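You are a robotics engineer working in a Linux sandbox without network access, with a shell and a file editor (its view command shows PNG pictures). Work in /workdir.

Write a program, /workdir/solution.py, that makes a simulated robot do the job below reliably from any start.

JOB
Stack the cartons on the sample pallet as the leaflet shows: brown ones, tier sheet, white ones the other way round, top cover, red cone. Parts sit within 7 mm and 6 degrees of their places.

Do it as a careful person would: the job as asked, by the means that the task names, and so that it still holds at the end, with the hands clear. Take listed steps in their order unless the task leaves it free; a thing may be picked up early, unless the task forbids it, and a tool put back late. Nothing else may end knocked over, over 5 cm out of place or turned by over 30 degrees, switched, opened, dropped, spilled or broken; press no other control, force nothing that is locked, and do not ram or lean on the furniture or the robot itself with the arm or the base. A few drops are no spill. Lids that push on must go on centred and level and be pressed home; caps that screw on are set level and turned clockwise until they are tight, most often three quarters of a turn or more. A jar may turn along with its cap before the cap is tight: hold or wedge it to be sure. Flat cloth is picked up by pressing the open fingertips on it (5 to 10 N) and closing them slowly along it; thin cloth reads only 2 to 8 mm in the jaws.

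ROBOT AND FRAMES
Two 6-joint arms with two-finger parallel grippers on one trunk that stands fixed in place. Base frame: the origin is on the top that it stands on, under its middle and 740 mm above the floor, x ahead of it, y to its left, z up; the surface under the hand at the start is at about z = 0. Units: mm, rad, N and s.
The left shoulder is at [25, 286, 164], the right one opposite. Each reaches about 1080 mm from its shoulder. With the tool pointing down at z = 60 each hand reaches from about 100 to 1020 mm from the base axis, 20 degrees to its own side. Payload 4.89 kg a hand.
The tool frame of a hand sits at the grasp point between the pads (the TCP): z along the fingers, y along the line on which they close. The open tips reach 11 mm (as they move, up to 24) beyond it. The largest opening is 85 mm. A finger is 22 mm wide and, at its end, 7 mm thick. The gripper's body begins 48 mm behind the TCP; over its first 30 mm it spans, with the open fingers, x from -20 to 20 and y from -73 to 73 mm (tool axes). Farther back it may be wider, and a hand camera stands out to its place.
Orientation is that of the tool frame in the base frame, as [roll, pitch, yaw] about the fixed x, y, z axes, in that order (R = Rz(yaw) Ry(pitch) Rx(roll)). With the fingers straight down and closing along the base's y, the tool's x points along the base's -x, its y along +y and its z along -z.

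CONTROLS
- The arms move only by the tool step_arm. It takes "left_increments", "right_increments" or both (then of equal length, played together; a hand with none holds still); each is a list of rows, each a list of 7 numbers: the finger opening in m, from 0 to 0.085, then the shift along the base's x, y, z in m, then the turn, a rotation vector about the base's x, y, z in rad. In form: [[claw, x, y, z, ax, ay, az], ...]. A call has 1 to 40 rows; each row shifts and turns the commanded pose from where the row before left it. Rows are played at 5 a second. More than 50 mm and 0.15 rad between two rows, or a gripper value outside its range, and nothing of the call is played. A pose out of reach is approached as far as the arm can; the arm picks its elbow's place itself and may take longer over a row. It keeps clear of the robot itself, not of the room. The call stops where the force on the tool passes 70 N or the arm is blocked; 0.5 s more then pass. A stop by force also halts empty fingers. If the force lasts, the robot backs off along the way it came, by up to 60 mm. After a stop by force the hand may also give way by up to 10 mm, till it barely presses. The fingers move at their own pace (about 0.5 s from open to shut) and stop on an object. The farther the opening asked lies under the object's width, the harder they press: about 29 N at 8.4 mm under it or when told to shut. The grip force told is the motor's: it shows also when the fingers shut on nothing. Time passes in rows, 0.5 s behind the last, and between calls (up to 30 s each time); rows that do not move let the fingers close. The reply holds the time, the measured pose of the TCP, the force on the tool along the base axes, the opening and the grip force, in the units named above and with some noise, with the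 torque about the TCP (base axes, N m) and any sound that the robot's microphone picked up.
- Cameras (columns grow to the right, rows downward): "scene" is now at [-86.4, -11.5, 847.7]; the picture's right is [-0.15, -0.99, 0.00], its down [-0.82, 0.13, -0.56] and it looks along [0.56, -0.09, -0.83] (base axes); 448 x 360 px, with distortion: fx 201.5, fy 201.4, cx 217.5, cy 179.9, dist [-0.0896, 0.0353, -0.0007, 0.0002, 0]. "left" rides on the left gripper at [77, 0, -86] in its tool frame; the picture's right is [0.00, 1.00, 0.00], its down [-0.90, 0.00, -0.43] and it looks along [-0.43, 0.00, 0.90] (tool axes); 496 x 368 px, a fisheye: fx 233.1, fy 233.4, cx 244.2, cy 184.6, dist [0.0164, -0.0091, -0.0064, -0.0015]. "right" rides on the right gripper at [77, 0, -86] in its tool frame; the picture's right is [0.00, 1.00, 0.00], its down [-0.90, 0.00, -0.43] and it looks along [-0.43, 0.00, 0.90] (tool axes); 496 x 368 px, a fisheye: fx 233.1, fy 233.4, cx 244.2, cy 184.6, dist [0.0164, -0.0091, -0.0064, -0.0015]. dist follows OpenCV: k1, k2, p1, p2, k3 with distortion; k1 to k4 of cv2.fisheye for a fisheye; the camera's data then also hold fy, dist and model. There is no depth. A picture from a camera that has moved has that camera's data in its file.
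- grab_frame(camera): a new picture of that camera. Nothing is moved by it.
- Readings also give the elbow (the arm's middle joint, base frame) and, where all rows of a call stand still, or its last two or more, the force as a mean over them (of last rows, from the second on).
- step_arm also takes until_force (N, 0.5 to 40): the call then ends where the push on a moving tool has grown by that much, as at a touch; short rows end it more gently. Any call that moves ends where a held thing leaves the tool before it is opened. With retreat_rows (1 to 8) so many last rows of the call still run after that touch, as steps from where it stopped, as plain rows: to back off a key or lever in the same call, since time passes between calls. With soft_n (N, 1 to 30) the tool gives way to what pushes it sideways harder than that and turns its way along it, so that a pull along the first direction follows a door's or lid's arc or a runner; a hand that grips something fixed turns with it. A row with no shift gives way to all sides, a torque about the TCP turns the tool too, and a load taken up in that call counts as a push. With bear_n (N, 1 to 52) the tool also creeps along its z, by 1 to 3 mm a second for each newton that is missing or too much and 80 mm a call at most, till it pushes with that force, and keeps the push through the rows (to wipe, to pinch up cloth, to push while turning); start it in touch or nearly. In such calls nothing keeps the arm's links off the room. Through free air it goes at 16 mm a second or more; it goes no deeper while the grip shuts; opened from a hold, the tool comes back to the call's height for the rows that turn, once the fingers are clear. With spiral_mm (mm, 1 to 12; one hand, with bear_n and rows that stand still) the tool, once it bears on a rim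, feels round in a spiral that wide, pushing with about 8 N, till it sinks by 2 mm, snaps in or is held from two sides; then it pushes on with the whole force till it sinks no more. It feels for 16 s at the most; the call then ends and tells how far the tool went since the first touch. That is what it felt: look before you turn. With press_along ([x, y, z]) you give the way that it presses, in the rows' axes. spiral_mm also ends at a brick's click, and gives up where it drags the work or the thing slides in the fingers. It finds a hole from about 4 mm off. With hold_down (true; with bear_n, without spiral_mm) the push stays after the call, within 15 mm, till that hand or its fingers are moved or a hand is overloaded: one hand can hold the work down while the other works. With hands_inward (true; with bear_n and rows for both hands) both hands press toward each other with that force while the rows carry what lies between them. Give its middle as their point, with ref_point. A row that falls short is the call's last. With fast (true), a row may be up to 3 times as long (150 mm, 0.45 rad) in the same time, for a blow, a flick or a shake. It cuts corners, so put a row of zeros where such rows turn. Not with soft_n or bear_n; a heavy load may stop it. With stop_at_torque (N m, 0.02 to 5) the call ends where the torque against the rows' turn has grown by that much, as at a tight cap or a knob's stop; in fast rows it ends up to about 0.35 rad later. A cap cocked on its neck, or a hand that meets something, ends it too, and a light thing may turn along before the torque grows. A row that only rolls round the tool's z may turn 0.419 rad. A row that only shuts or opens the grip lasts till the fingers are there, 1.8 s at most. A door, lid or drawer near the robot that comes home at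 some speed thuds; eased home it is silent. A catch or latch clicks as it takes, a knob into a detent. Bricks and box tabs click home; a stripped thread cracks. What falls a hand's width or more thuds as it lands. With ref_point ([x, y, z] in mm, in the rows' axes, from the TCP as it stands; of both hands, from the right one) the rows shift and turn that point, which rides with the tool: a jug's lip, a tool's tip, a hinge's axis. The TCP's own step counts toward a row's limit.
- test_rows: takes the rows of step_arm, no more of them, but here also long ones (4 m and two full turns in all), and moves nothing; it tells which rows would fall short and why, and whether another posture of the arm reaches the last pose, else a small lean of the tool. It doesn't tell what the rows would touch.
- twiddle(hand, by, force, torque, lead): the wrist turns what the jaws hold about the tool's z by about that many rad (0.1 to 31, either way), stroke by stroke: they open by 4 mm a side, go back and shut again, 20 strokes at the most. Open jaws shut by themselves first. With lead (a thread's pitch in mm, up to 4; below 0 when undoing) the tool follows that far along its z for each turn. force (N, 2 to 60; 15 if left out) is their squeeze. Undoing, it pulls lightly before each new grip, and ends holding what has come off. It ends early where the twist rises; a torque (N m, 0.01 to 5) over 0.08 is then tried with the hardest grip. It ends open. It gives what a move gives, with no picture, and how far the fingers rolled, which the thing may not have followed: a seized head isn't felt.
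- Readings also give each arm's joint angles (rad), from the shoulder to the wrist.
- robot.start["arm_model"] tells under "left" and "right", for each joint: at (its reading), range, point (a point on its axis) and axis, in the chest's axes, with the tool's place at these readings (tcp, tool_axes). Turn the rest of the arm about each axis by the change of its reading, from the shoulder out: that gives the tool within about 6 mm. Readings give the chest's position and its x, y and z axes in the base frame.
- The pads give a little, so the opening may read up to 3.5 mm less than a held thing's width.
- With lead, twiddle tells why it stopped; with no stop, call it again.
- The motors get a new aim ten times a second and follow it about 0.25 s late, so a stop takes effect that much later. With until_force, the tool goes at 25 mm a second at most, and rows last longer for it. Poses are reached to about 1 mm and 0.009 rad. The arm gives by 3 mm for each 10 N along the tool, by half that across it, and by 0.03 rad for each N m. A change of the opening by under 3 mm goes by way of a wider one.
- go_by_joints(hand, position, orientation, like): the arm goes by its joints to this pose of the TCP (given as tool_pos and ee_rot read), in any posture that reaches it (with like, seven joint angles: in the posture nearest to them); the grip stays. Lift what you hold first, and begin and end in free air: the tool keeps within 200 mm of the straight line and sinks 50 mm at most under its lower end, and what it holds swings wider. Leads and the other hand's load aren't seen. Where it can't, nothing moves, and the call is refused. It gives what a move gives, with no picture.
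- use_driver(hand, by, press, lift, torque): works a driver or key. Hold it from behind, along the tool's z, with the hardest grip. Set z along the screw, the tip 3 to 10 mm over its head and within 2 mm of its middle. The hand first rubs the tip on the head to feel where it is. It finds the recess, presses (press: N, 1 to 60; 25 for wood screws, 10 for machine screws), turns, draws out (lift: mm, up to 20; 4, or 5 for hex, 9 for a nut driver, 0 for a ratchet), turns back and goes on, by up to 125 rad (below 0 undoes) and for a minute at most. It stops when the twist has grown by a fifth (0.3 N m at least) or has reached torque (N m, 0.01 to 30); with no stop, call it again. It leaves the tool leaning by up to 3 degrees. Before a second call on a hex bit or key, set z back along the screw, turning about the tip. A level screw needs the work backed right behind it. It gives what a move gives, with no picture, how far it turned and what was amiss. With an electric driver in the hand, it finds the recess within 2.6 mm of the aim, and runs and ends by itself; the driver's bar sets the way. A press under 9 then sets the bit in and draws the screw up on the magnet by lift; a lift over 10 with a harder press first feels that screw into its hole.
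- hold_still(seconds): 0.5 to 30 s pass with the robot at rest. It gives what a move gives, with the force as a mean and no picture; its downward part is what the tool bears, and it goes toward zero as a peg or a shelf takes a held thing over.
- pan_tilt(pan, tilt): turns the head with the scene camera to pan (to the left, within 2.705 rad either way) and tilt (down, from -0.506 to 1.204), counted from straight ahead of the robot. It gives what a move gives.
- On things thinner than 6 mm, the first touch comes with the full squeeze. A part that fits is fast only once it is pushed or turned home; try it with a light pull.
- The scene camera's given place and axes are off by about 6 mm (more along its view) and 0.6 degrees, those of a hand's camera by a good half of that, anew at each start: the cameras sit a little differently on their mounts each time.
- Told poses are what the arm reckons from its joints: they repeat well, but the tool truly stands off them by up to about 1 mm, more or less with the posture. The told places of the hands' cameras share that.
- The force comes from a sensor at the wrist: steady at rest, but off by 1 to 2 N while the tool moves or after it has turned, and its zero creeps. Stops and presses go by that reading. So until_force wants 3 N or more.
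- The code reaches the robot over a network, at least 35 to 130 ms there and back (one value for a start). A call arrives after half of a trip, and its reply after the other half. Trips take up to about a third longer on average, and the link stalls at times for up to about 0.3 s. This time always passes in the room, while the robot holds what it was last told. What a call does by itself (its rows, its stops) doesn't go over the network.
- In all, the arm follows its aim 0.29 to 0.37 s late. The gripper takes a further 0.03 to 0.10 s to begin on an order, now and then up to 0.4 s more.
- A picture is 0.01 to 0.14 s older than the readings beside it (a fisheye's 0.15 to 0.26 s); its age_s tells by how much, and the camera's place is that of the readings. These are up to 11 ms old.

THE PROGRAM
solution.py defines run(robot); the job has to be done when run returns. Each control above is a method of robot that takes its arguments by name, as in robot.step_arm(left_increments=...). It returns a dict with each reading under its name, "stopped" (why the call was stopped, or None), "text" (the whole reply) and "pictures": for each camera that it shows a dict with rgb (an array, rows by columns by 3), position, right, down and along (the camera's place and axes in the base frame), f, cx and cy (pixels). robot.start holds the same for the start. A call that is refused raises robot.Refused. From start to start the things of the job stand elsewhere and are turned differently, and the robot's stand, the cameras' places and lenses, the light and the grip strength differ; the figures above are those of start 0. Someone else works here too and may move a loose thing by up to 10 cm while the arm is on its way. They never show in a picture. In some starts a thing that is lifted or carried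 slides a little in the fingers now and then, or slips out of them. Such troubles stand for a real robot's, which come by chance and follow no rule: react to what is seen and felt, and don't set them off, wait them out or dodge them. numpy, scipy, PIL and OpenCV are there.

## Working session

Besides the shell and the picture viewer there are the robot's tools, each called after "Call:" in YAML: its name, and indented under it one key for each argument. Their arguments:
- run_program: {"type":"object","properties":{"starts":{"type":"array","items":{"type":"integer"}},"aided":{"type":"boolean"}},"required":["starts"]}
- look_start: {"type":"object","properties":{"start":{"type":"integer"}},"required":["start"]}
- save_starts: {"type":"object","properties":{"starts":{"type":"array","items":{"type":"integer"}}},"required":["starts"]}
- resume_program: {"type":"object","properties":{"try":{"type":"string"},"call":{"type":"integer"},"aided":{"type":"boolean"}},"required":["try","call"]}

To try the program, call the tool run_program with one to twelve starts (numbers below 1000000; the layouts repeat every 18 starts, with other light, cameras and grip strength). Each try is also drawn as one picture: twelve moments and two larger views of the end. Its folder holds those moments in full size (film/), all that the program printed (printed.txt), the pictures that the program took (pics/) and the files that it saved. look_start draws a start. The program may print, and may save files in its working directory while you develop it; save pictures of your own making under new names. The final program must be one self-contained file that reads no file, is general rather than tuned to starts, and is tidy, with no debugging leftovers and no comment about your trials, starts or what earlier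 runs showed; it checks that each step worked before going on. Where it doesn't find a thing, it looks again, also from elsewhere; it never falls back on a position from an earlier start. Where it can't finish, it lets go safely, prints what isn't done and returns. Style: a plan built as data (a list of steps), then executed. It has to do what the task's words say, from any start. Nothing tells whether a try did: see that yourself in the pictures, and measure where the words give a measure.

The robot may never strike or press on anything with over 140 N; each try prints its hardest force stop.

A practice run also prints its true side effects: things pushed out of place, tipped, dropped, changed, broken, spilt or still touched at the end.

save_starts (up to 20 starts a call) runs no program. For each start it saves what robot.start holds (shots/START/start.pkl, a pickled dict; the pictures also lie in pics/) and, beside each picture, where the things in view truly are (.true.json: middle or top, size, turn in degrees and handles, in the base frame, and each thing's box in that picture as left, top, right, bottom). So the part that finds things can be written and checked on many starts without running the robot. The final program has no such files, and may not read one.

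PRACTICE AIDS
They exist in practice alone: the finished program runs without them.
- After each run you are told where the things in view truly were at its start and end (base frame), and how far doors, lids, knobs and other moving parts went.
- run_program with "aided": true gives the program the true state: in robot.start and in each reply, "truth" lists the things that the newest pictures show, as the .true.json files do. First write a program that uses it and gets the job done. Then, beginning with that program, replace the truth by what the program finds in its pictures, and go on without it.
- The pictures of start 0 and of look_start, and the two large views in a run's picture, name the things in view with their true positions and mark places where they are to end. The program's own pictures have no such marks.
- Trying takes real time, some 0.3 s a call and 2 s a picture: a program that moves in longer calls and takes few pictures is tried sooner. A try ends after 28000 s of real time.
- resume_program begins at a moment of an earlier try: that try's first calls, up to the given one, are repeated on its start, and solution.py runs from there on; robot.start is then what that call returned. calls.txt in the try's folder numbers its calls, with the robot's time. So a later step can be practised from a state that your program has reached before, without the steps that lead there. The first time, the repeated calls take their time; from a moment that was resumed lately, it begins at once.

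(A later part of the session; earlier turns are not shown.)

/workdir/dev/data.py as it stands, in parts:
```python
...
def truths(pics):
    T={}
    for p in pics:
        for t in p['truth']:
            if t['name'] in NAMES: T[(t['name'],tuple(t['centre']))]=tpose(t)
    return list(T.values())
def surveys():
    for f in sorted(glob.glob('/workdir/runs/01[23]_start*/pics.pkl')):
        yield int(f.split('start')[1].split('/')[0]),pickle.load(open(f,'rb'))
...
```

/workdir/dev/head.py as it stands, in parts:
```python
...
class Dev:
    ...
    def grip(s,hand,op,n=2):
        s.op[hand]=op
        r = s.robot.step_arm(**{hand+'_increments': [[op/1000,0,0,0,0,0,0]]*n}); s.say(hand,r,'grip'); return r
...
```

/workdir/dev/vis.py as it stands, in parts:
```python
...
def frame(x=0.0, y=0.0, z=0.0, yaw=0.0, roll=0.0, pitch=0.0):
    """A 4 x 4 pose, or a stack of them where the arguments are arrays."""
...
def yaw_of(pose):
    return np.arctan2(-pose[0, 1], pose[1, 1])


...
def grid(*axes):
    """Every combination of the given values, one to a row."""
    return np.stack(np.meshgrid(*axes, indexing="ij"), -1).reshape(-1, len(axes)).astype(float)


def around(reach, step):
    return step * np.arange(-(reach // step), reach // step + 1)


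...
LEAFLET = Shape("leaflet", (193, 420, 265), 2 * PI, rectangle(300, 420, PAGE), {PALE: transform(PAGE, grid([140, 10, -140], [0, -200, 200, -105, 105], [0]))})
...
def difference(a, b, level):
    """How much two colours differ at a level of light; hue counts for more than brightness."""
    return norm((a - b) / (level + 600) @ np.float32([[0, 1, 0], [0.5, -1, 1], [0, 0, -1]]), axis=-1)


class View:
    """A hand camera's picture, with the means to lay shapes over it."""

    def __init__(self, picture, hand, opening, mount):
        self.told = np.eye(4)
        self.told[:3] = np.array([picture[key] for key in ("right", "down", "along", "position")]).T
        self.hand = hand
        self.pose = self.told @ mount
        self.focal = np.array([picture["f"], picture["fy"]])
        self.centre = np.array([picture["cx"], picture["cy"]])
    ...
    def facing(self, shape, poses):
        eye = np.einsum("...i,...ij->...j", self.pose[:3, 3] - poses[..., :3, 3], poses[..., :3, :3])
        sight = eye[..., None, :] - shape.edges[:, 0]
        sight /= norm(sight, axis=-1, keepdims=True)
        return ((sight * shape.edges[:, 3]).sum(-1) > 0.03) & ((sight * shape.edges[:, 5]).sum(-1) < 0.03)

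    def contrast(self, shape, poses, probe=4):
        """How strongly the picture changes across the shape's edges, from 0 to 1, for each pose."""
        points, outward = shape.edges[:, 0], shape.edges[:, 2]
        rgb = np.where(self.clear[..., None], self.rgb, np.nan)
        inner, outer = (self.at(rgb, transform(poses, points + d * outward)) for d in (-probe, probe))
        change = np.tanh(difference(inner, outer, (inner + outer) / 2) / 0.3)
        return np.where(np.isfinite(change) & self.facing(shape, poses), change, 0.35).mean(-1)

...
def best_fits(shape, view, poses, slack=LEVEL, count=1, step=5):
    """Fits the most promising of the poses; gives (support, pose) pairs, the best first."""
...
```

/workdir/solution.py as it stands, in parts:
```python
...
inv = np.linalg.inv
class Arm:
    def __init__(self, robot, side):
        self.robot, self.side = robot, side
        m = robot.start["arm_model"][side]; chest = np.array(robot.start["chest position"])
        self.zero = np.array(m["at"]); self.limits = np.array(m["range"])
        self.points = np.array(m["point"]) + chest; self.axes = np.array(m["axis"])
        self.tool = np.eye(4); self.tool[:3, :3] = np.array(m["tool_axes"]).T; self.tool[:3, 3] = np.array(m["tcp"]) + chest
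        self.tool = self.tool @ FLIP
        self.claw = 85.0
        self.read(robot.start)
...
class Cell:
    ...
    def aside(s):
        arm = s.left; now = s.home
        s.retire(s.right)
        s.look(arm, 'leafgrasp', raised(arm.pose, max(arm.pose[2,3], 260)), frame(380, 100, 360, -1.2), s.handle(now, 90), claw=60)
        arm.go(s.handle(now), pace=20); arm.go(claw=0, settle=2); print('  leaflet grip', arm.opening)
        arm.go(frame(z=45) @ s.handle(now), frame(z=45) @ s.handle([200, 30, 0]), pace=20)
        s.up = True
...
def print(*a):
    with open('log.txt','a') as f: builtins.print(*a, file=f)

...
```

```bash
cd /workdir && cat dev/data.py dev/draw.py dev/t1.py dev/t3.py dev/t4.py dev/t8.py dev/fake.py; cat runs/010_start0/log.txt | head -80; ls runs/010_start0 runs/010_start0/* | head -40
```

```text
import pickle,glob,numpy as np
from scipy.spatial.transform import Rotation
NAMES = {'pourer carton':'brown','seal carton':'white','small tier sheet':'sheet','top cover':'cover','warning cone':'cone','sample pallet':'pallet','leaflet':'leaflet'}
def tpose(t):
    k=NAMES[t['name']]; P=np.eye(4)
    P[:3,:3]=Rotation.from_euler('z',np.radians(t['yaw']-(90 if k in('leaflet','sheet','cover','pallet') else 0))).as_matrix()
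    P[:3,3]=t['centre']; P[2,3]=np.mean(t['foot_top_z'])+(t['size'][2]/2 if k!='leaflet' else -t['size'][2]/2)
    return k,P
def truths(pics):
    T={}
    for p in pics:
        for t in p['truth']:
            if t['name'] in NAMES: T[(t['name'],tuple(t['centre']))]=tpose(t)
    return list(T.values())
def surveys():
    for f in sorted(glob.glob('/workdir/runs/01[23]_start*/pics.pkl')):
        yield int(f.split('start')[1].split('/')[0]),pickle.load(open(f,'rb'))
def fulls():
    for f in sorted(glob.glob('/workdir/runs/010_start*/pics.pkl')):
        yield int(f.split('start')[1].split('/')[0]),pickle.load(open(f,'rb'))
import cv2,numpy as np
def overlay(V,p,v,items,sc=2,mask=True,txt=''):
    im=cv2.resize(p['rgb'][:,:,::-1],None,fx=sc,fy=sc,interpolation=cv2.INTER_CUBIC)
    if mask:
        c,_=cv2.findContours(cv2.resize(np.uint8(v.clear),None,fx=sc,fy=sc),cv2.RETR_LIST,cv2.CHAIN_APPROX_NONE); cv2.drawContours(im,c,-1,(255,255,0),1)
    for sh,T in items:
        pts,n,px,off=v.find_edges(sh,T,1.5)
        for q,o in zip(px,off):
            cv2.circle(im,tuple(np.int32(((q+.5)*sc-.5)*16)),20,(255,0,0) if abs(o)<=1.25 else (0,0,255),-1,cv2.LINE_AA,4)
    cv2.putText(im,txt,(3,16),0,0.55,(0,255,255),1)
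    return im
def sheet(ims,nc,f='/workdir/dev/t.png'):
    ims=list(ims)
    while len(ims)%nc: ims.append(ims[0]*0)
    cv2.imwrite(f,np.vstack([np.hstack(ims[i:i+nc]) for i in range(0,len(ims),nc)]))
import sys,time,itertools; sys.path.insert(0,'dev')
from vis import *
import vis as V
from data import *
from draw import *
np.set_printoptions(linewidth=200,precision=2,suppress=True)
SH={s.name:s for s in (BROWN,WHITE,SHEET,COVER,CONE,PALLET,LEAFLET)}
M={}
for n,P in itertools.chain(surveys(),fulls()):
  for cam in('left','right'):
    C=[p for p in P if p['tag'] in (('calib','survey') if cam=='left' else ('survey','calib')) and p['cam']==cam]
    if not C: continue
    PALLET=SH['pallet' if cam=='left' else 'sheet']; T=dict(truths(P[:8]))[PALLET.name]; t0=time.time()
    vs=[View(p,p['hand'],p['opening'],np.eye(4)) for p in C]
    single=[fit(PALLET,T,[v]) for v in vs]
    pose=fit(PALLET,single[0],vs,calibrate=True,reaches=(8,6,4,3,2,1.5,1.5))
    m=inv(vs[0].told)@vs[0].pose; M[n,cam]=m
    print(n,cam[0],'err',(pose-T)[:2,3],np.degrees(wrap(yaw_of(pose)-yaw_of(T))).round(2),'mount',m[:3,3],Rotation.from_matrix(m[:3,:3]).as_rotvec(degrees=True),'sup',np.array([v.support(PALLET,pose) for v in vs]),'single',np.array([norm((s-T)[:2,3]) for s in single]),round(time.time()-t0,1))
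pickle.dump(M,open('dev/mounts.pkl','wb'))
import sys,time,itertools,collections; sys.path.insert(0,'dev')
from vis import *
import vis as V
from data import *
from draw import *
np.set_printoptions(linewidth=200,precision=2,suppress=True)
SH={s.name:s for s in (BROWN,WHITE,SHEET,COVER,CONE,PALLET)}
R=[]; part=int(sys.argv[1])
for n,P in itertools.chain(surveys(),fulls()):
  if n%2!=part: continue
  for i,p in enumerate(P):
    if p['tag']!='survey' and not (p['tag']=='start' and p['cam']=='right'): continue
    if n<20 and p['cam']=='left': continue
    TT=truths(P if n>20 else P[i-1:i+3]); v=View(p,p['hand'],p['opening'],np.eye(4)); c=p['hand'][:2,3]
    for k,sh in SH.items():
        t0=time.time()
        F=best_fits(sh,v,level_poses(sh,c,280,22 if k=='sheet' else sh.size[2]),count=8 if k in('brown','white') else 3)
        R.append((n,i,k,c,F,[T for kk,T in TT if kk==k],time.time()-t0))
pickle.dump(R,open(f'dev/r{part}.pkl','wb'))
import sys,time,itertools,collections; sys.path.insert(0,'dev')
from vis import *
import vis as V
from data import *
from draw import *
np.set_printoptions(linewidth=200,precision=1,suppress=True)
SH={s.name:s for s in (BROWN,WHITE,SHEET,COVER,CONE,PALLET)}
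M=pickle.load(open('dev/mounts.pkl','rb')); rng=np.random.default_rng(0)
E=collections.defaultdict(list); ims=[]
for n,P in fulls():
  for i,p in enumerate(P):
    tag=p['tag'].split()
    if len(tag)<2 or tag[0]=='lost': continue
    sh=SH[tag[1]]; v=View(p,p['hand'],p['opening'],M[n,p['cam']])
    ref=(P[i-1] if tag[0]=='after' else p)['hand'][:3,3]
    c=[t for t in p['truth'] if NAMES.get(t['name'])==tag[1]]
    if not c: continue
    t=min(c,key=lambda t:norm((np.array(t['centre'])-ref)*[1,1,.3])); T=tpose(t)[1]
    g=T@frame(*rng.uniform(-8,8,2),rng.uniform(-2,2),rng.uniform(-.1,.1))
    if tag[0] in('lift','over'):
        sh=sh.close_up(); e=np.sign((inv(p['hand'])@T)[0,3])*12*(tag[1] in('brown','white'))
        poses=p['hand']@frame(*grid(around(18,1.5),[0],np.arange(-24,5,2),[0],[0],around(.4,.04)).T)@frame(e,0,{'cone':3,'sheet':-7,'cover':-7}.get(tag[1],9))
        F=best_fits(sh,v,poses,HELD,count=4,step=1.5)
    else:
        g[2,3]=T[2,3]
        poses=g@frame(*grid(around(14,2),around(14,2),[0],around(0.15,0.03)).T)
        F=best_fits(sh,v,poses,LEVEL,count=3,step=2)
    if not F: print('none',n,i,tag); continue
    s,L=F[0][:2]; pose=L if tag[0] in('lift','over') else fit(sh,L,[v],FREE,reaches=(2,1.5)); pose=pose@frame(z=-sh.size[2]/2); T=T@frame(z=-sh.size[2]/2)
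    e=np.r_[(pose-T)[:3,3],np.degrees(wrap(yaw_of(pose)-yaw_of(T),sh.symmetry)),np.degrees(np.arccos(pose[2,2]))-t['tilt'],norm((L-T)[:2,3]),s*100]
    E[p['tag']].append(e)
    if np.abs(e[:3]).max()>2.8 or np.abs(e[3:5]).max()>3 or s<0.5 or (n in(3,11) and tag[1]=='cone' and tag[0]!='near' and i>71): print(n,i,tag,e,t['tilt']); ims.append(overlay(V,p,v,[(sh,L)],3,txt=f'{n} {i}')[200:1050,480:980])
for k in sorted(E): e=np.array(E[k]); print(k,len(e),'mean',e.mean(0),'max',np.abs(e).max(0)[:-1],e[:,-1].min().round())
sheet(ims[:8],4)
import sys,time,itertools,collections; sys.path.insert(0,'dev')
from vis import *
import vis as V
from data import *
from draw import *
np.set_printoptions(linewidth=200,precision=1,suppress=True)
M=pickle.load(open('dev/mounts.pkl','rb')); ims=[]
poses=frame(*grid(np.arange(100,350,6),np.arange(-450,150,6),[0],around(.4,.025)).T)
for n,P in surveys():
    T=dict(truths(P))['leaflet']; out=[]; t0=time.time()
    err=lambda q: np.r_[(q-T)[:2,3],np.degrees(yaw_of(q)-yaw_of(T))]
    p=P[2]; v=View(p,p['hand'],85,np.eye(4)); F=best_fits(LEAFLET,v,poses,count=3,step=6)
    if not F: print(n,'none'); continue
    if n in(36,41,45): ims.append(overlay(V,p,v,[(LEAFLET,F[0][1])],1))
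    for p in P[5:8]:
        v=View(p,p['hand'],85,M[n,'left']); G=best_fits(LEAFLET,v,F[0][1]@frame(*grid(around(30,3),around(30,3),[0],around(.06,.015)).T),count=3,step=3)
        out+=[err(G[0][1]),round(G[0][0],2)] if G else [None]
        if n in(36,41,45) and G: ims.append(overlay(V,p,v,[(LEAFLET,G[0][1])],1))
    print(n,err(F[0][1]),[round(float(f[0]),2) for f in F],round(F[0][3],2),*out,round(time.time()-t0,1))
sheet(ims,4)
import sys; sys.path.insert(0,'/workdir/dev')
import aided, pickle, numpy as np, builtins
from aided import *
from kin import truth
aided.print=builtins.print
class Fake:
    def __init__(s,n):
        s.start=pickle.load(open(f'/workdir/shots/{n}/start.pkl','rb')); s.start['truth']=truth(n); s.st=dict(s.start); s.arms={h:Arm(s,h) for h in('left','right')}
    def step_arm(s,**k):
        for h,a in s.arms.items():
            for r in k.get(h+'_increments',[]):
                assert np.linalg.norm(r[1:4])<=0.05 and np.linalg.norm(r[4:])<=0.15
                a.pose[:3,3]+=np.array(r[1:4])*1000; a.pose[:3,:3]=spin(r[4:])@a.pose[:3,:3]
                q=a.solve(a.pose,a.joints)
                if q is None: builtins.print('UNREACH',h,a.coordinates(a.pose).round(2))
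                else: a.joints=q
            s.st.update({h+'_tool_pos':a.pose[:3,3].copy(),h+'_ee_rot':Rotation.from_matrix((a.pose@FLIP)[:3,:3]).as_euler('xyz'),h+'_joint angles':a.joints,'text':'clock'})
        return dict(s.st)
    def grab_frame(s,camera): return {'pictures':{camera:{}},'truth':s.start['truth'][:1]}
import os; os.chdir('/tmp')
for n in sys.argv[1:]: run(Fake(int(n)))
calib clearance [249.66578884]
28.3 STEP brown [643.   -36.     2.95] left clear 216.0
  grip 49.3 28.8 dF -4.5 held [-11.5  -0.2 -19.2]
  over: op 49.3 held [-12.2  -0.3 -19.3] tilt 0
    45.5 left at [ 505.5 -256.5   83.1] goal [ 505.2 -256.7   79.8] op 49.3 ['stopped in row 2 (left hand): the force on the tool changed by as much as was asked; the commanded pose now li']
  placed err [0.  1.  0.5] 0.0
48.8 STEP brown [657.    75.    -3.09] left clear 219.0
  grip 48.6 28.4 dF -1.1 held [  9.4   0.  -38.9]
  over: op 48.6 held [  9.4   0.6 -38.8] tilt 15
    66.3 left at [ 576.6 -217.9  116.2] goal [ 576.4 -217.6   99.3] op 48.6 ['stopped in row 2 (left hand): the force on the tool changed by as much as was asked; the commanded pose now li']
  placed err [-1.   3.   0.5] 0.0
3.6 STEP brown [ 681.   -215.     -1.97] right clear 43.0
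  leaflet grip 2.8
  MOVED leaflet [ 2.52e+02 -3.18e+02  7.00e-02] -> {'name': 'leaflet', 'centre': [201.0, 30.0, 177.0], 'size': [420.0, 193.0, 265.0], 'yaw': 90.0, 'tilt': 0, 'foot_top_z': [43.0, 312.0]}
  grip 48.6 28.5 dF -2.0 held [ 12.5   0.4 -19.2]
  over: op 48.6 held [ 10.9   1.  -19.1] tilt 0
    118.6 right at [ 535.8 -144.2   82.5] goal [ 536.1 -144.    79.6] op 48.6 ['stopped in row 2 (right hand): the force on the tool changed by as much as was asked; the commanded pose now l']
  placed err [0.  0.  0.5] 0.0
121.9 STEP brown [ 632.  -372.    -2.6] right clear 34.0
  grip 49.3 29.0 dF -2.8 held [ 11.6   0.8 -20.3]
  over: op 49.3 held [ 12.5  -0.  -20.2] tilt 0
    139.4 right at [ 462.9 -185.5   83.4] goal [ 463.  -185.5   80.7] op 49.3 ['stopped in row 2 (right hand): the force on the tool changed by as much as was asked; the commanded pose now l']
  placed err [0.  0.  0.5] 0.0
142.7 STEP sheet [ 465. -435.   -0.] right clear 31.0
  grip 15.7 28.8 dF -0.8 held [ 0.2  0.8 -9.8]
  over: op 15.7 held [-0.2  0.9 -9.8] tilt 0
    158.8 right at [ 520.3 -200.9  102.4] goal [ 520.2 -200.9   99.8] op 15.7 ['stopped in row 1 (right hand): the force on the tool changed by as much as was asked; the commanded pose now l']
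  placed err [0. 0. 0.] 0.0
161.9 STEP white [ 645.   -499.      0.77] right clear 31.0
  grip 48.6 28.4 dF -1.0 held [-11.8   0.9 -18.8]
  over: op 48.6 held [-13.1   0.4 -18.5] tilt 0
    179.3 right at [ 505.9 -143.7  141.6] goal [ 506.1 -143.4  138. ] op 48.6 ['stopped in row 1 (right hand): the force on the tool changed by as much as was asked; the commanded pose now l']
  placed err [1.  0.  0.5] 0.0
182.6 STEP white [ 648.   -663.     -2.29] right clear 31.0
    194.3 right at [ 656.2 -653.5  130.2] goal [ 655.9 -653.9  131. ] op 0.0 ['stopped in row 6 (right hand): the held thing left the tool; the commanded pose is now the measured one']
  grip 0.0 23.1 dF -1.1 held [-1.160e+01  1.000e-01 -1.023e+02]
  LOST 
right joints allow a turn about the tool's z of: [4.363, -1.571]
chest position: [-0.1, 0.0, 164.1]
chest axes: [[1.0, 0.0, 0.0], [0.0, 1.0, 0.0], [0.0, 0.0, 1.0]]
head pan, tilt: [-0.155, 0.974]
stopped in row 6 (right hand): the held thing left the tool; the commanded pose is now the measured one
  now [{'name': 'seal carton', 'centre': [624.0, 147.0, 28.0], 'size': [110.0, 50.0, 55.0], 'yaw': -1.0, 'tilt': 0, 'foot_top_z': [0.0, 55.0]}, {'name': 'seal carton', 'centre': [494.0, -143.0, 123.0], 'size': [110.0, 50.0, 55.0], 'yaw': 0.0, 'tilt': 0, 'foot_top_z': [95.0, 150.0]}, {'name': 'seal carton', 'centre': [597.0, 301.0, 28.0], 'size': [110.0, 50.0, 55.0], 'yaw': -150.0, 'tilt': 0, 'foot_top_z': [0.0, 55.0]}, {'name': 'seal carton', 'centre': [648.0, -663.0, 28.0], 'size': [110.0, 50.0, 55.0], 'yaw': -131.0, 'tilt': 0, 'foot_top_z': [0.0, 55.0]}]
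  grip 48.6 28.3 dF -1.5 held [-12.8   0.  -19.6]
  over: op 48.6 held [-13.    0.6 -22.5] tilt 4
    213.8 right at [ 463.7 -213.7  147.7] goal [ 463.6 -214.   142. ] op 48.6 ['stopped in row 2 (right hand): the force on the tool changed by as much as was asked; the commanded pose now l']
  placed err [0.  1.  0.5] 0.0
83.2 STEP white [ 6.24e+02  1.47e+02 -2.00e-02] left clear 214.0
  MOVED leaflet [201.  30.  -0.] -> {'name': 'leaflet', 'centre': [253.0, -312.0, 173.0], 'size': [420.0, 193.0, 265.0], 'yaw': 95.0, 'tilt': 3, 'foot_top_z': [28.0, 317.0]}
  leaflet grip 2.8 [{'name': 'leaflet', 'centre': [253.0, -312.0, 173.0], 'size': [420.0, 193.0, 265.0], 'yaw': 95.0, 'tilt': 3, 'foot_top_z': [28.0, 317.0]}]
    229.6 left at [ 199.3 -282.   260.7] goal [ 199.3 -281.6  255.1] op 3.1 ['stopped in row 2 (left hand): the force on the tool changed by as much as was asked; the commanded pose now li']
  MOVED leaflet [ 2.53e+02 -3.12e+02  9.00e-02] -> {'name': 'leaflet', 'centre': [255.0, -317.0, 133.0], 'size': [420.0, 193.0, 265.0], 'yaw': 95.0, 'tilt': 0, 'foot_top_z': [0.0, 265.0]}
  grip 48.6 27.9 dF -0.5 held [ 12.7   0.5 -18.6]
  over: op 48.6 held [ 12.1  -0.3 -18.8] tilt 0
    256.6 left at [ 535.  -256.8  141.4] goal [ 534.9 -256.7  138.3] op 48.6 ['stopped in row 2 (left hand): the force on the tool changed by as much as was asked; the commanded pose now li']
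  placed err [1.  0.  0.5] -1.0
259.9 STEP white [597.   301.    -2.62] left clear 254.0
  grip 48.6 28.2 dF -3.4 held [-12.8  -0.1 -20.2]
  over: op 48.6 held [-12.1  -0.1 -22. ] tilt 3
    280.5 left at [ 577.2 -185.1  147.5] goal [ 577.1 -185.1  141.5] op 48.6 ['stopped in row 2 (left hand): the force on the tool changed by as much as was asked; the commanded pose now li']
  placed err [0.  0.  0.5] 0.0
283.8 STEP cover [392.    40.     1.41] left clear 274.0
  grip 15.7 28.5 dF -0.2 held [  0.2   0.1 -19.1]
  over: op 15.7 held [  0.2   0.3 -24.2] tilt 0
    300.9 left at [ 519.5 -200.6  165.9] goal [ 519.8 -200.3  162.7] op 15.7 ['stopped in row 1 (left hand): the force on the tool changed by as much as was asked; the commanded pose now li']
  placed err [ 0.  -1.   0.5] 0.0
304.0 STEP cone [350.   225.    -0.98] left clear 282.0
  grip 32.9 29.0 dF -0.2 held [  0.6  -0.2 -31.8]
  over: op 32.9 held [  0.9  -0.3 -32.3] tilt 0
    321.9 left at [ 518.7 -199.3  220.1] goal [ 519.1 -199.7  217.3] op 32.9 ['stopped in row 1 (left hand): the force on the tool changed by as much as was asked; the commanded pose now li']
  placed err [0. 1. 0.] 0.0
runs/010_start0/calls.txt
runs/010_start0/film.png
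runs/010_start0/log.txt
runs/010_start0/pics.pkl
runs/010_start0/printed.txt
runs/010_start0/solution.py

runs/010_start0:
calls.txt
film
film.png
log.txt
pics
pics.pkl
printed.txt
solution.py

runs/010_start0/film:
00_0s.png
01_19s.png
02_42s.png
03_69s.png
04_90s.png
05_108s.png
06_129s.png
07_156s.png
08_186s.png
09_236s.png
10_281s.png
11_329s.png

runs/010_start0/pics:
000_left.json
000_left.png
000_right.json
000_right.png
000_scene.json
000_scene.png
002_right.json
002_right.png
```

View /workdir/start0/pics/000_scene.png

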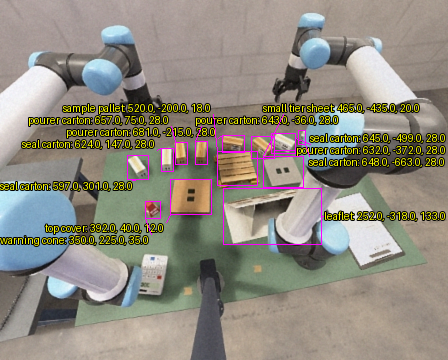

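```bash
cd /workdir && tail -32 solution.py && cat > dev/t9.py <<'E'
import sys,time,itertools,collections; sys.path.insert(0,'dev')
from vis import *
import vis as V
from data import *
from draw import *
np.set_printoptions(linewidth=200,precision=1,suppress=True)
M=pickle.load(open('dev/mounts.pkl','rb')); ims=[]
poses=frame(*grid(np.arange(100,350,5),np.arange(-450,150,5),[0],around(.4,.025)).T)
for n,P in surveys():
    T=dict(truths(P))['leaflet']; out=[]; t0=time.time()
    err=lambda q: np.r_[(q-T)[:2,3],np.degrees(yaw_of(q)-yaw_of(T))]
    for p in P[5:8]:
        v=View(p,p['hand'],85,M[n,'left']); G=best_fits(LEAFLET,v,poses,count=4,step=5)
        out+=[(p['hand']-T)[:2,3].round(),err(G[0][1]),round(G[0][0],2),'|'] if G else [None]
    print(n,*out,round(time.time()-t0,1))
E
python dev/t9.py; sed -n 1,12p runs/010_start0/calls.txt | cut -c1-200
```

```text
        s.left.go(frame(400, 50, 360, -1.2))
        pal = s.one('pallet').pose; print('calib clearance', clearance(s.left.spheres(s.left.postures([frame(pal[0,3]+20, pal[1,3]-20, 170)])), s.home))
        s.calibrate(s.left)
        deck = frame(*pal[:2, 3], 36, yaw_of(pal)); a, b = 25+GAP/2, 55+GAP/2
        plan = [('brown', deck @ frame(yaw=k*np.pi/2) @ frame(-a, -b, 27.5)) for k in range(4)] + [('sheet', deck @ frame(z=57))]
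        plan += [('white', deck @ frame(yaw=k*np.pi/2) @ frame(-a, b, 86.5)) for k in range(4)] + [('cover', deck @ frame(z=114+3-11.5)), ('cone', deck @ frame(z=117+35))]
        for kind, slot in plan: s.stack(kind, slot)
        if s.up: s.back()
        s.retire(s.left); s.retire(s.right)
    finally:
        pickle.dump(s.pics, open('pics.pkl', 'wb'))

import builtins
def print(*a):
    with open('log.txt','a') as f: builtins.print(*a, file=f)

def run(robot):
    s = Cell(robot); s.holding = False
    try:
        for h, arm in s.arms.items():
            p = dict(robot.start['pictures'][h]); p.update(truth=robot.start['truth'], cam=h, tag='start', hand=arm.pose.copy(), opening=85); s.pics.append(p)
        s.look(s.right, 'rest', raised(s.right.pose, 400), s.rest['right'])
        s.look(s.left, 'survey', frame(510, 320, 360))
        s.look(s.left, 'survey', frame(510, 50, 360))
        s.look(s.left, 'survey', frame(510, -200, 360))
        L = s.one('leaflet').pose
        s.look(s.left, 'leaf', frame(L[0,3]+200, max(L[1,3],-250), 330, 0, 0, 0.35))
        s.look(s.left, 'leaf2', frame(L[0,3]+130, max(L[1,3],-250)+40, 300, -0.3, 0, 0.2))
        s.left.go(frame(500,-150,330))
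        s.calibrate(s.left)
    finally:
        pickle.dump(s.pics, open('pics.pkl', 'wb'))
36 [258. 118.] [ 1.4 -0.1 -0.3] 0.74 | [213.  79.] [ 1.   1.1 -0. ] 0.87 | [130. 109.] [ 1.9  0.6 -0.2] 0.81 | 1.0
37 [282.  38.] [ 1.7 -0.2 -0.1] 0.62 | [200.   0.] [ 2.9 -0.3 -0.4] 0.88 | [130.  40.] [2.9 0.9 0.1] 0.86 | 1.2
38 [288. -78.] [ 0.1 -0.   0.5] 0.64 | [200.   0.] [ 1.7 -0.2  0.2] 0.82 | [130.  40.] [1.1 1.2 0.7] 0.79 | 1.2
39 [267.  34.] [-0.  -2.8  0.1] 0.6 | [200.  -0.] [ 1.6 -2.  -0.3] 0.86 | [130.  41.] [1.6 0.7 0.4] 0.81 | 1.2
40 [ 319. -164.] [-0.5  3.6 -0.1] 0.52 | [200.  -0.] [ 1.1 -0.8 -0.2] 0.76 | [129.  40.] [1.4 0.8 0.2] 0.79 | 0.9
41 [ 299. -108.] [ 1.9  0.4 -0. ] 0.63 | [200.  -0.] [ 3.  -0.1  0.1] 0.89 | [131.  40.] [3.  0.1 0.2] 0.81 | 1.1
42 [263.  52.] [-1.6  0.4 -0. ] 0.74 | [206.   9.] [-2.8  1.2 -0.1] 0.9 | [130.  42.] [-1.4  1.6 -0.1] 0.87 | 1.1
43 [ 335. -118.] [ 0.5  0.4 -0.5] 0.38 | [200.   0.] [ 1.6 -0.5 -0.7] 0.92 | [130.  40.] [ 1.5  0.3 -0.3] 0.76 | 0.8
44 [306. -59.] [ 0.9 -1.1  0.1] 0.56 | [200.   0.] [ 2.8 -1.1 -0.4] 0.79 | [130.  40.] [2.4 1.3 0.4] 0.75 | 1.5
45 [291.  48.] [ 0.6 -0.9  0.2] 0.62 | [200.   0.] [1.1 1.  0.1] 0.78 | [131.  40.] [1.3 1.2 0.3] 0.76 | 1.2
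46 [254. -36.] [ 0.1  0.8 -0.2] 0.68 | [200.  -0.] [1.3 0.8 0.1] 0.84 | [129.  40.] [1.2 0.8 0.1] 0.78 | 1.4
47 [ 329. -104.] [ 1.8  0.4 -0.3] 0.55 | [200.   0.] [ 2.5 -0.1 -0.3] 0.89 | [130.  39.] [ 2.   1.5 -0.5] 0.79 | 0.9
48 [319. -56.] [0.7 1.1 0.2] 0.54 | [200.   0.] [ 2.9 -0.2  0. ] 0.86 | [130.  40.] [2.1 1.2 0.5] 0.81 | 1.0
49 None [200.   0.] [ 2.1 -1.  -0. ] 0.88 | [131.  40.] [ 2.  -0.4  0.3] 0.87 | 0.8
50 [312. -36.] [ 0.8 -0.4 -0. ] 0.55 | [200.   0.] [ 1.7 -0.1 -0.1] 0.93 | [130.  39.] [1.6 0.8 0.1] 0.82 | 1.1
51 [ 262. -108.] [-0.5  2.8  0.4] 0.62 | [200.  -0.] [2.3 1.1 1. ] 0.76 | [130.  40.] [1.4 1.1 0.8] 0.76 | 1.5
52 [316. -60.] [ -0.4 -11.9  -0.2] 0.56 | [200.   0.] [ 2.2  0.4 -0.1] 0.88 | [130.  40.] [1.9 1.6 0.2] 0.77 | 1.0
53 [ 272. -147.] [ 0.9 -1.3  0.2] 0.62 | [200.   0.] [ 2.5 -1.5 -0. ] 0.83 | [130.  40.] [2.  0.2 0.6] 0.83 | 1.2
1 3.6 s step_arm
2 3.7 s grab_frame
3 5.8 s step_arm
4 5.8 s grab_frame
5 8.3 s step_arm
6 8.3 s grab_frame
7 12.3 s step_arm
8 12.3 s grab_frame
9 14.8 s step_arm
10 14.8 s grab_frame
11 16.5 s step_arm
12 19.1 s step_arm
```

```bash
cd /workdir && cat > dev/core.py <<'E'
"""Stacks the sample pallet: brown cartons, tier sheet, white cartons, top cover and red cone.

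Things are found by laying models of their edges over the pictures of the hand cameras. The leaflet stands
within the sweep of the right arm, so the left hand holds it aside while that arm works and then sets it back.

Lengths are in mm, angles in rad. A pose is a 4 x 4 matrix in the base frame. A thing's frame lies in the
middle of its top, the leaflet's under its foot. A hand's frame is the tool frame turned so that z points
from the fingers to the wrist.
"""

from dataclasses import dataclass, field, replace

import cv2
import numpy as np
from numpy.linalg import inv, norm
from scipy.optimize import least_squares
from scipy.spatial.transform import Rotation

PI = np.pi


class Upset(Exception):
    """A step did not go as planned."""


# ------------------------------------------------------------------------------------------------ geometry

def frame(x=0.0, y=0.0, z=0.0, yaw=0.0, roll=0.0, pitch=0.0):
    """A pose, or a stack of poses where the arguments are arrays."""
    values = np.stack(np.broadcast_arrays(x, y, z, yaw, roll, pitch), -1)
    pose = np.tile(np.eye(4), values.shape[:-1] + (1, 1))
    pose[..., :3, :3] = Rotation.from_euler("ZXY", values[..., 3:]).as_matrix()
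    pose[..., :3, 3] = values[..., :3]
    return pose


def transform(pose, points):
    return points @ np.swapaxes(pose[..., :3, :3], -1, -2) + pose[..., None, :3, 3]


def at_height(pose, z):
    return frame(z=z - pose[2, 3]) @ pose


def yaw_of(pose):
    return np.arctan2(-pose[0, 1], pose[1, 1])


def wrap(angle, period=2 * PI):
    return (angle + period / 2) % period - period / 2


def distance(a, b):
    return norm(a[..., :3, 3] - b[..., :3, 3], axis=-1)


def grid(*axes):
    """Every combination of the given values, one to a row."""
    return np.stack(np.meshgrid(*axes, indexing="ij"), -1).reshape(-1, len(axes)).astype(float)


def around(reach, step):
    count = round(reach / step)
    return step * np.arange(-count, count + 1)


def frames(x=0, y=0, z=0, yaw=0, roll=0, pitch=0):
    """The poses for every combination of the given values."""
    turns, places = frame(0, 0, 0, *grid(yaw, roll, pitch).T), grid(x, y, z)
    poses = np.tile(turns, (len(places), 1, 1, 1))
    poses[..., :3, 3] = places[:, None]
    return poses.reshape(-1, 4, 4)


# ------------------------------------------------------------------------------------------------ the things

SQUARE = np.array([[1, 1, 0], [-1, 1, 0], [-1, -1, 0], [1, -1, 0]]) / 2

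# A sample of an edge holds its point, its direction, the way off its face, a point that has the face's colour,
# the normal of the face, and the normal of a face that must be turned away for the edge to stand out.
POINT, ALONG, OUTWARD, INSIDE, FRONT, BEHIND = range(6)

# Ranges of redness and yellowness, counted from the colour of the mat.
KRAFT, KRAFT_TAPE = (0.1, 0.6, -0.01, 0.5), (0.1, 0.6, 0.16, 0.5)
PALE, PALE_TAPE = (0.05, 0.33, -0.4, -0.02), (0.05, 0.36, -0.15, 0.17)
RED = (0.55, 3, -0.4, 0.3)


@dataclass(frozen=True)
class Grip:
    height: float  # of the TCP over the thing's top
    opening: float  # of the fingers on their way in and out
    width: float  # that the fingers read while they hold it


@dataclass(eq=False)
class Shape:
    name: str
    size: tuple
    symmetry: float  # the turn after which it looks the same
    edges: list
    spots: dict  # points on it, by their colour
    grip: Grip = None
    detail: list = field(default_factory=list)  # edges that show only from close by

    def __post_init__(self):
        self.edges = np.array(self.edges)

    def close_up(self):
        return replace(self, edges=[*self.edges, *self.detail])

    def corners(self):
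        top = SQUARE * self.size
        return np.r_[top, top - [0, 0, self.size[2]]]


def face_normal(corners):
    normal = np.cross(corners[1] - corners[0], corners[2] - corners[1])
    return normal / norm(normal)


def outline(corners, sides=range(4), hole=False, inset=4, inside=None, behind=None):
    """Samples along the rim of a face whose corners run anticlockwise."""
    front = face_normal(corners)
    back = -front if behind is None else face_normal(behind)
    samples = []
    for side in sides:
        a, b = corners[side], corners[(side + 1) % 4]
        along = (b - a) / norm(b - a)
        outward = np.cross(along, front) * (-1 if hole else 1)
        for point in np.linspace(a + inset * along, b - inset * along, int(np.clip(norm(b - a) / 5, 7, 16))):
            samples.append([point, along, outward, point - 5 * outward if inside is None else inside, front, back])
    return samples


def rectangle(length, width, pose=frame(), **options):
    return outline(transform(pose, SQUARE * [length, width, 0]), **options)


def carton(name, card, tape):
    """A carton with rounded edges and a tape that runs along its top and part of the way down its ends."""
    rim = frame(z=-0.6)
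    top = rectangle(110, 49.7, rim) + rectangle(110, 23.3, sides=(0, 2)) + rectangle(110, 23.3, rim, sides=(1, 3))
    ends = []
    for end in frames(yaw=[0, PI]):
        for height, width in ((54.5, 48), (19.5, 23.3)):
            ends += rectangle(height, width, end @ frame(55, 0, -height / 2, pitch=PI / 2), sides=(0, 2, 3))
    spots = {tape: grid([0, -42, 42], [-4, 4], 0), card: grid([0, -40, 40], [-18, 18], 0)}
    return Shape(name, (110, 50, 55), PI, top, spots, Grip(-9, 64, 48.8), ends)


def panel(name, side, height, colour):
    """A square board that is held by the bridge between its two finger holes."""
    holes = rectangle(34, 26, frame(y=21), hole=True) + rectangle(34, 26, frame(y=-21), hole=True)
    spots = {colour: grid([0, -70, 70], [0, -70, 70], 0)}
    return Shape(name, (side, side, height), PI, rectangle(side, side) + holes, spots, Grip(7, 28, 15.6))


def cone():
    """A blunt pyramid. Its faces look alike, so only its silhouette counts."""
    top, foot, middle = SQUARE * 22, SQUARE * 54 - [0, 0, 70], np.zeros(3)
    faces = [np.array([foot[k], foot[(k + 1) % 4], top[(k + 1) % 4], top[k]]) for k in range(4)]
    edges = []
    for k, face in enumerate(faces):
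        for side, behind in ((0, None), (1, faces[(k + 1) % 4]), (3, faces[k - 1])):
            edges += outline(face, [side], inside=middle, behind=behind)
        edges += outline(top, [k], inside=middle, behind=face)
    return Shape("red cone", (54, 54, 70), PI / 2, edges, {RED: grid([0, -6, 6], [0, -6, 6], 0)}, Grip(-3, 60, 32.6))


def pallet():
    edges = rectangle(176, 176, inset=40)
    for gap in frames(x=[-54.75, -18.25, 18.25, 54.75]):
        edges += rectangle(6.5, 176, gap, sides=(1, 3), hole=True)
    return Shape("pallet", (176, 176, 36), PI, edges, {KRAFT: grid([0, -70, 70], [0, -70, 70], 0)})


def leaflet():
    """A page that leans back on a stand. Its frame is at the foot, so its height counts as negative."""
    page = frame(22.3, 0, 133.5, pitch=PI / 3)
    margins = transform(page, grid([140, 10, -140], [0, -200, 200, -105, 105], 0))
    return Shape("leaflet", (193, 420, -265), 2 * PI, rectangle(300, 420, page), {PALE: margins}, Grip(256, 60, 3))


BROWN, WHITE = carton("brown carton", KRAFT, KRAFT_TAPE), carton("white carton", PALE, PALE_TAPE)
SHEET, COVER = panel("tier sheet", 166, 4, PALE), panel("top cover", 176, 23, KRAFT)
CONE, PALLET, LEAFLET = cone(), pallet(), leaflet()


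# ------------------------------------------------------------------------------------------------ seeing

# How freely a fit may change x, y, z, yaw, roll and pitch.
LEVEL = np.array([20, 20, 0.01, 0.2, 1e-4, 1e-4])
FREE = np.array([20, 20, 10, 0.2, 0.1, 0.1])
HELD = np.array([10, 1, 10, 0.01, 0.01, 0.2])
MOUNT = np.array([4, 4, 4, 0.008, 0.008, 0.008])


@dataclass(eq=False)
class Sighting:
    shape: Shape
    pose: np.ndarray
    support: float = 0  # the share of its edges that the picture shows
    evidence: float = -np.inf  # edges shown, less a penalty for those that are missing


def difference(a, b, level):
    """How much two colours differ at a level of light; hue counts for more than brightness."""
    return norm((a - b) / (level + 600) @ np.float32([[0, 1, 0], [0.5, -1, 1], [0, 0, -1]]), axis=-1)


class View:
    """A hand camera's picture, with the means to lay shapes over it."""

    def __init__(self, picture, hand, opening, mount):
        self.told = np.eye(4)
        self.told[:3] = np.array([picture[key] for key in ("right", "down", "along", "position")]).T
        self.pose, self.hand = self.told @ mount, hand
        self.focal = np.array([picture["f"], picture["fy"]])
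        self.centre = np.array([picture["cx"], picture["cy"]])
        self.lens = np.r_[1, picture["dist"]][::-1]
        self.light = cv2.GaussianBlur(np.float32(picture["rgb"]) ** 2, (0, 0), 0.7)
        self.hue = self.hues(np.sqrt(self.light))
        self.clear = np.zeros(self.light.shape[:2], np.uint8)
        cv2.fillConvexPoly(self.clear, cv2.convexHull(cv2.findNonZero(np.uint8(self.light[..., 1] > 1600))), 1)
        self.hide_gripper(opening)
        self.clear = cv2.erode(self.clear, np.ones((5, 5)), borderValue=0)

    @staticmethod
    def hues(rgb):
        """Redness and yellowness relative to the green mat, which cancels the camera's colour cast."""
        r, g, b = np.moveaxis(np.log(rgb + 8), 2, 0)
        hue = np.dstack([r - g, g - b])
        lit = hue[rgb[..., 1] > 70]
        greenest = np.argsort(lit[:, 0] - 0.7 * np.minimum(lit[:, 1], 0.2))[:len(lit) // 6]
        hue -= np.median(lit[greenest], 0)
        glare = rgb[..., 0] > 248
        hue[glare, 0] = np.maximum(hue[glare, 0], 0.2)
        return hue

    def hide(self, points):
        """Leaves out of account the part of the picture that these points span."""
        cv2.fillConvexPoly(self.clear, cv2.convexHull(np.int32(self.project(points))), 0)

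    def hide_gripper(self, opening):
        half, tip = opening / 2, -24 + 13 * (opening / 85) ** 3
        pad = grid([-11, 11], [half, half + 10], [tip, tip + 45])
        links = np.r_[grid([-16, 16], [half, half + 34], tip + 46), grid([-20, 20], [6, 70], 85)]
        palm = grid([-30, 30], [-40, 40], [66, 85])
        for part in (pad, links, pad * [1, -1, 1], links * [1, -1, 1], palm):
            self.hide(transform(self.hand, part))

    def project(self, points):
        local = (points - self.pose[:3, 3]) @ self.pose[:3, :3]
        radius = np.hypot(local[..., 0], local[..., 1]) + 1e-9
        angle = np.arctan2(radius, local[..., 2])
        scale = angle * np.polyval(self.lens, np.minimum(angle, 1.3) ** 2) / radius
        return local[..., :2] * scale[..., None] * self.focal + self.centre

    def at(self, image, points):
        pixels = np.clip(self.project(points) + 0.5, 0, np.array(image.shape[1::-1]) - 1).astype(int)
        return image[pixels[..., 1], pixels[..., 0]]

    def colour_match(self, shape, poses, spots=slice(None)):
        """The share of the shape's spots that have their colour; hidden ones count in part."""
        hits = []
        for (red0, red1, yellow0, yellow1), points in shape.spots.items():
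            right = np.where(self.clear, cv2.inRange(self.hue, (red0, yellow0), (red1, yellow1)) > 0, 0.6)
            hits.append(self.at(right, transform(poses, points[spots])))
        return np.concatenate(hits, -1).mean(-1)

    def facing(self, shape, poses):
        """Which of the shape's edges stand out from this side."""
        eye = np.einsum("...i,...ij->...j", self.pose[:3, 3] - poses[..., :3, 3], poses[..., :3, :3])
        sight = eye[..., None, :] - shape.edges[:, POINT]
        sight /= norm(sight, axis=-1, keepdims=True)
        return ((sight * shape.edges[:, FRONT]).sum(-1) > 0.03) & ((sight * shape.edges[:, BEHIND]).sum(-1) < 0.03)

    def contrast(self, shape, poses, probe):
        """How strongly the picture changes across the shape's edges, from 0 to 1, for each pose."""
        points, outward = shape.edges[:, POINT], shape.edges[:, OUTWARD]
        light = np.where(self.clear[..., None], self.light, np.nan)
        inner, outer = (self.at(light, transform(poses, points + way * outward)) for way in (-probe, probe))
        change = np.tanh(difference(inner, outer, (inner + outer) / 2) / 0.3)
        return np.where(np.isfinite(change) & self.facing(shape, poses), change, 0.35).mean(-1)

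    def find_edges(self, shape, pose, reach):
        """For each visible edge sample: its point, its pixel, its normal in the picture, and how far along
        that normal the picture has an edge (nan where it has none within reach pixels)."""
        visible = self.facing(shape, pose) & (self.at(self.clear, transform(pose, shape.edges[:, POINT])) > 0)
        edges = shape.edges[visible]
        points = edges[:, POINT]
        pixel, ahead, off, inside = (self.project(transform(pose, p)) for p in
                                     (points, points + edges[:, ALONG], points + edges[:, OUTWARD], edges[:, INSIDE]))
        along = (ahead - pixel) / norm(ahead - pixel, axis=1, keepdims=True)
        normal = along[:, ::-1] * [1, -1]
        normal *= np.sign((normal * (off - pixel)).sum(1, keepdims=True))
        if not visible.any():
            return points, pixel, normal, np.zeros(0)
        steps = around(reach + 2, 0.25)
        line = pixel[:, None] + steps[:, None] * normal[:, None]
        line[:, 0] = np.where(norm(pixel - inside, axis=1, keepdims=True) > 3, inside, pixel - 3 * normal)
        profile = np.mean([cv2.remap(self.light, np.float32(line + way * along[:, None]), None, cv2.INTER_LINEAR)
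                           for way in (-1.5, 0, 1.5)], 0)
        change = difference(profile[:, :1], profile, profile.mean(1, keepdims=True))
        rise = cv2.GaussianBlur(change[:, 9:-1] - change[:, 1:-9], (7, 1), 2)
        rise, steps, peak = rise[:, 1:-1], steps[6:-6], rise[:, 1:-1] >= np.maximum(rise[:, :-2], rise[:, 2:])
        merit = np.tanh(rise / 0.2) * np.exp(-0.5 * (steps / reach) ** 2) * (peak & (rise > 0.05))
        return points, pixel, normal, np.where(merit.any(1), steps[merit.argmax(1)], np.nan)

    def judge(self, shape, pose):
        """How well the picture bears out that the shape has this pose."""
        if self.colour_match(shape, pose) < 0.62:
            return Sighting(shape, pose)
        offsets = self.find_edges(shape, pose, 1.5)[3]
        hits = np.nansum(np.exp(-(offsets / 1.3) ** 2))
        expected = max(len(offsets), 0.6 * self.facing(shape, pose).sum(), 1)
        return Sighting(shape, pose, hits / expected, hits - 0.4 * len(offsets))

    def sightings(self, shape, poses, step, count, slack=LEVEL):
        """Fits the most promising of the poses, which lie about a step apart."""
        poses = poses[self.colour_match(shape, poses, slice(1)) > 0.55]
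        poses = poses[self.colour_match(shape, poses) > 0.7]
        batches = np.array_split(poses, len(poses) // 2000 + 1)
        merit = np.concatenate([self.contrast(shape, batch, 0.8 * step) for batch in batches])
        corners = shape.corners()[:4:1 if shape.symmetry < PI else 2]
        found = []
        while len(found) < count and merit.max(initial=0) > 0.35:
            guess = poses[merit.argmax()]
            found.append(self.judge(shape, fit(shape, guess, [self], slack)))
            swing = norm(transform(poses, corners[:1]) - transform(guess, corners), axis=2).min(1)
            merit[np.maximum(swing / 2, distance(poses, guess)) < 2.2 * step] = 0
        return found

    def best(self, shape, poses, step, slack=LEVEL):
        """The best sighting among the poses; one without support if there is none."""
        found = [Sighting(shape, poses[len(poses) // 2]), *self.sightings(shape, poses, step, 4, slack)]
        return max(found, key=lambda sighting: sighting.evidence)

    def locate(self, shape, guess, reach):
        """Looks for a level thing near a pose."""
        return self.best(shape, guess @ frames(around(reach, 2), around(reach, 2), 0, around(0.15, 0.03)), 2)

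    def search(self, shape, height):
        """Looks all round under the hand for level things whose top is at a height."""
        below = frame(*self.hand[:2, 3], height)
        poses = below @ frames(around(280, 5), around(280, 5), 0, np.arange(0, shape.symmetry, 10 / shape.size[0]))
        return self.sightings(shape, poses[distance(poses, below) <= 280], 5, 8)


def fit(shape, pose, views, slack, reaches=(4, 3, 2, 1.5)):
    """Draws a pose onto the edges in the views. With six more slacks, the camera's mount is fitted too."""

    def apply(state):
        if len(slack) > 6:
            for view in views:
                view.pose = view.told @ frame(*(state * slack)[6:])
        return pose @ frame(*(state * slack)[:6])

    def misfit(state, matches):
        moved, errors = apply(state), [0.3 * state]
        for view, (points, pixel, normal, offsets) in zip(views, matches):
            shifts = ((view.project(transform(moved, points)) - pixel) * normal).sum(1)
            errors.append(np.nan_to_num(shifts - offsets))
        return np.concatenate(errors)

    best = np.zeros(len(slack))
    for reach in reaches:
        moved = apply(best)
        matches = [view.find_edges(shape, moved, reach) for view in views]
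        best = least_squares(misfit, best, args=(matches,), loss="cauchy", f_scale=reach / 3, max_nfev=8).x
    return apply(best)


# ------------------------------------------------------------------------------------------------ moving

class Arm:
    def __init__(self, robot, side, way_out, lookouts):
        self.robot, self.side = robot, side
        self.way_out = way_out  # poses that lead from over the work to the arm's rest
        self.lookouts = lookouts  # poses from which its camera sees its part of the table
        self.base = np.add(robot.start["arm_model"][side]["point"][0], robot.start["chest position"])[:2]
        self.mount = frame()
        self.calibrated = False
        self.claw = 85
        self.read(robot.start)

    def read(self, reply):
        self.pose = frame(*reply[f"{self.side}_tool_pos"])
        self.pose[:3, :3] = Rotation.from_euler("xyz", reply[f"{self.side}_ee_rot"]).as_matrix() * [-1, 1, -1]
        self.opening = reply[f"{self.side}_opening"]

    def holds(self):
        return self.claw == 0 and self.opening > 1.2

    def reaches(self, pose):
        """Whether the arm can work at a pose; the right one must stay clear of the leaflet that is held aside."""
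        x, y = pose[:2, 3] - self.base
        return np.hypot(x, y) < 830 and (self.side == "left" or y < x)

    def bearing(self, pose):
        """The yaw of the hand at a place when the wrist is in the middle of its range."""
        x, y = pose[:2, 3] - self.base
        return np.arctan2(y, x) + np.sign(self.base[1]) * np.arcsin(min(1, 134 / np.hypot(x, y)))

    def facing(self, pose, symmetry):
        """Of the poses that look like this one, that which needs the least turn of the wrist."""
        turn = yaw_of(pose) - self.bearing(pose)
        return pose @ frame(yaw=wrap(turn, symmetry) - turn)

    def coordinates(self, pose):
        yaw, roll, pitch = Rotation.from_matrix(pose[:3, :3]).as_euler("ZXY")
        return np.r_[pose[:3, 3], self.bearing(pose) + wrap(yaw - self.bearing(pose)), roll, pitch]

    def play(self, poses, pace, **options):
        """Takes the hand through the poses in straight lines and lets it settle; tells why it stopped, if it did."""
        path = [self.pose]
        for pose in poses:
            start, end = self.coordinates(path[-1]), self.coordinates(pose)
            count = int(max(norm((end - start)[:3]) / pace, np.abs(end - start)[3:].sum() / 0.14)) + 1
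            path += list(frame(*np.linspace(start, end, count + 1)[1:].T))
        path = np.array(path + 2 * path[-1:])
        turns = Rotation.from_matrix((path[1:] @ inv(path[:-1]))[:, :3, :3]).as_rotvec()
        rows = np.c_[np.full(len(turns), self.claw / 1000), np.diff(path[:, :3, 3], axis=0) / 1000, turns].tolist()
        for first in range(0, len(rows), 40):
            reply = self.robot.step_arm(**{f"{self.side}_increments": rows[first:first + 40]}, **options)
            self.read(reply)
            if reply["stopped"]:
                return reply["stopped"]
        return None

    def move(self, *poses, claw=None, pace=40):
        if claw is not None:
            self.claw = claw
        stopped = self.play(poses, pace)
        if stopped or (poses and distance(self.pose, poses[-1]) > 15):
            raise Upset(f"the {self.side} hand did not get there: {stopped or 'out of reach'}")

    def rise(self, height, claw=None):
        self.move(at_height(self.pose, max(height, self.pose[2, 3])), claw=claw, pace=25)

    def feel(self, pose, force):
        """Goes slowly toward a pose; tells whether the hand touched something on the way."""
        return bool(self.play([pose], 40, until_force=force))

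    def look(self, *poses, **options):
        self.move(*poses, **options)
        picture = self.robot.grab_frame(camera=self.side)["pictures"][self.side]
        return View(picture, self.pose, self.opening, self.mount)


class LeafletKeeper:
    """Lets the left hand hold the leaflet out of the way by its top edge."""

    HANDLE = frame(-54, 40, 264, -PI / 2, PI / 6) @ frame(z=-8, pitch=-0.45)
    STANDOFF = HANDLE @ frame(z=90)
    DOORWAY = frame(380, 100, 360, -1.2)
    ASIDE = frame(200, 30)

    def __init__(self, arm):
        self.arm = arm
        self.home = None
        self.away = False
        self.lift = 45

    def find(self):
        poses = frames(np.arange(100, 360, 5), np.arange(-450, 150, 5), 0, around(0.4, 0.025))
        guess = frame(230, -150) if self.home is None else self.home
        for sideways in (0, 0, 120, -120, 200):
            lookout = frame(guess[0, 3] + 190, max(guess[1, 3] + sideways, -250), 330, pitch=0.35)
            seen = self.arm.look(lookout, claw=85).best(LEAFLET, poses, 5)
            if seen.support > 0.65 or (seen.support > 0.45 and distance(seen.pose, guess) < 8):
                return seen.pose
            if seen.support > 0.35:
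                guess = seen.pose
        raise Upset("the leaflet is not to be seen")

    def grasp(self, pose):
        self.arm.move(self.DOORWAY, pose @ self.STANDOFF, claw=LEAFLET.grip.opening)
        self.arm.feel(pose @ self.HANDLE, 8)
        self.arm.move(claw=0)
        if not self.arm.holds():
            self.let_go()
            raise Upset("the fingers missed the leaflet")
        self.away = True
        self.arm.move(frame(z=self.lift) @ self.arm.pose, pace=20)

    def let_go(self):
        self.arm.move(claw=LEAFLET.grip.opening)
        self.arm.move(self.arm.pose @ inv(self.HANDLE) @ self.STANDOFF, self.DOORWAY)

    def hold_aside(self, things):
        """Lifts the leaflet high enough to pass over the things in its way and takes it aside."""
        pose = self.find()
        if not self.away:
            self.home = pose
        way = frame(*np.linspace([*self.home[:3, 3], yaw_of(self.home)], [*self.ASIDE[:3, 3], 0]).T)
        for thing in things:
            corners = transform(inv(way) @ thing.pose, thing.shape.corners())
            if (np.abs(corners) < np.abs(LEAFLET.size) / 2 + 15).all(-1).any():
                self.lift = max(self.lift, thing.pose[2, 3] + 25)
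        self.grasp(pose)
        self.arm.move(frame(z=self.lift) @ self.ASIDE @ self.HANDLE, pace=20)

    def set_back(self):
        if not self.arm.holds():
            if self.arm.claw == 0:
                self.let_go()
            self.grasp(self.find())
        self.arm.move(frame(z=self.lift) @ self.home @ self.HANDLE, pace=20)
        self.arm.feel(frame(z=-2) @ self.home @ self.HANDLE, 6)
        self.let_go()
        pose = self.find()
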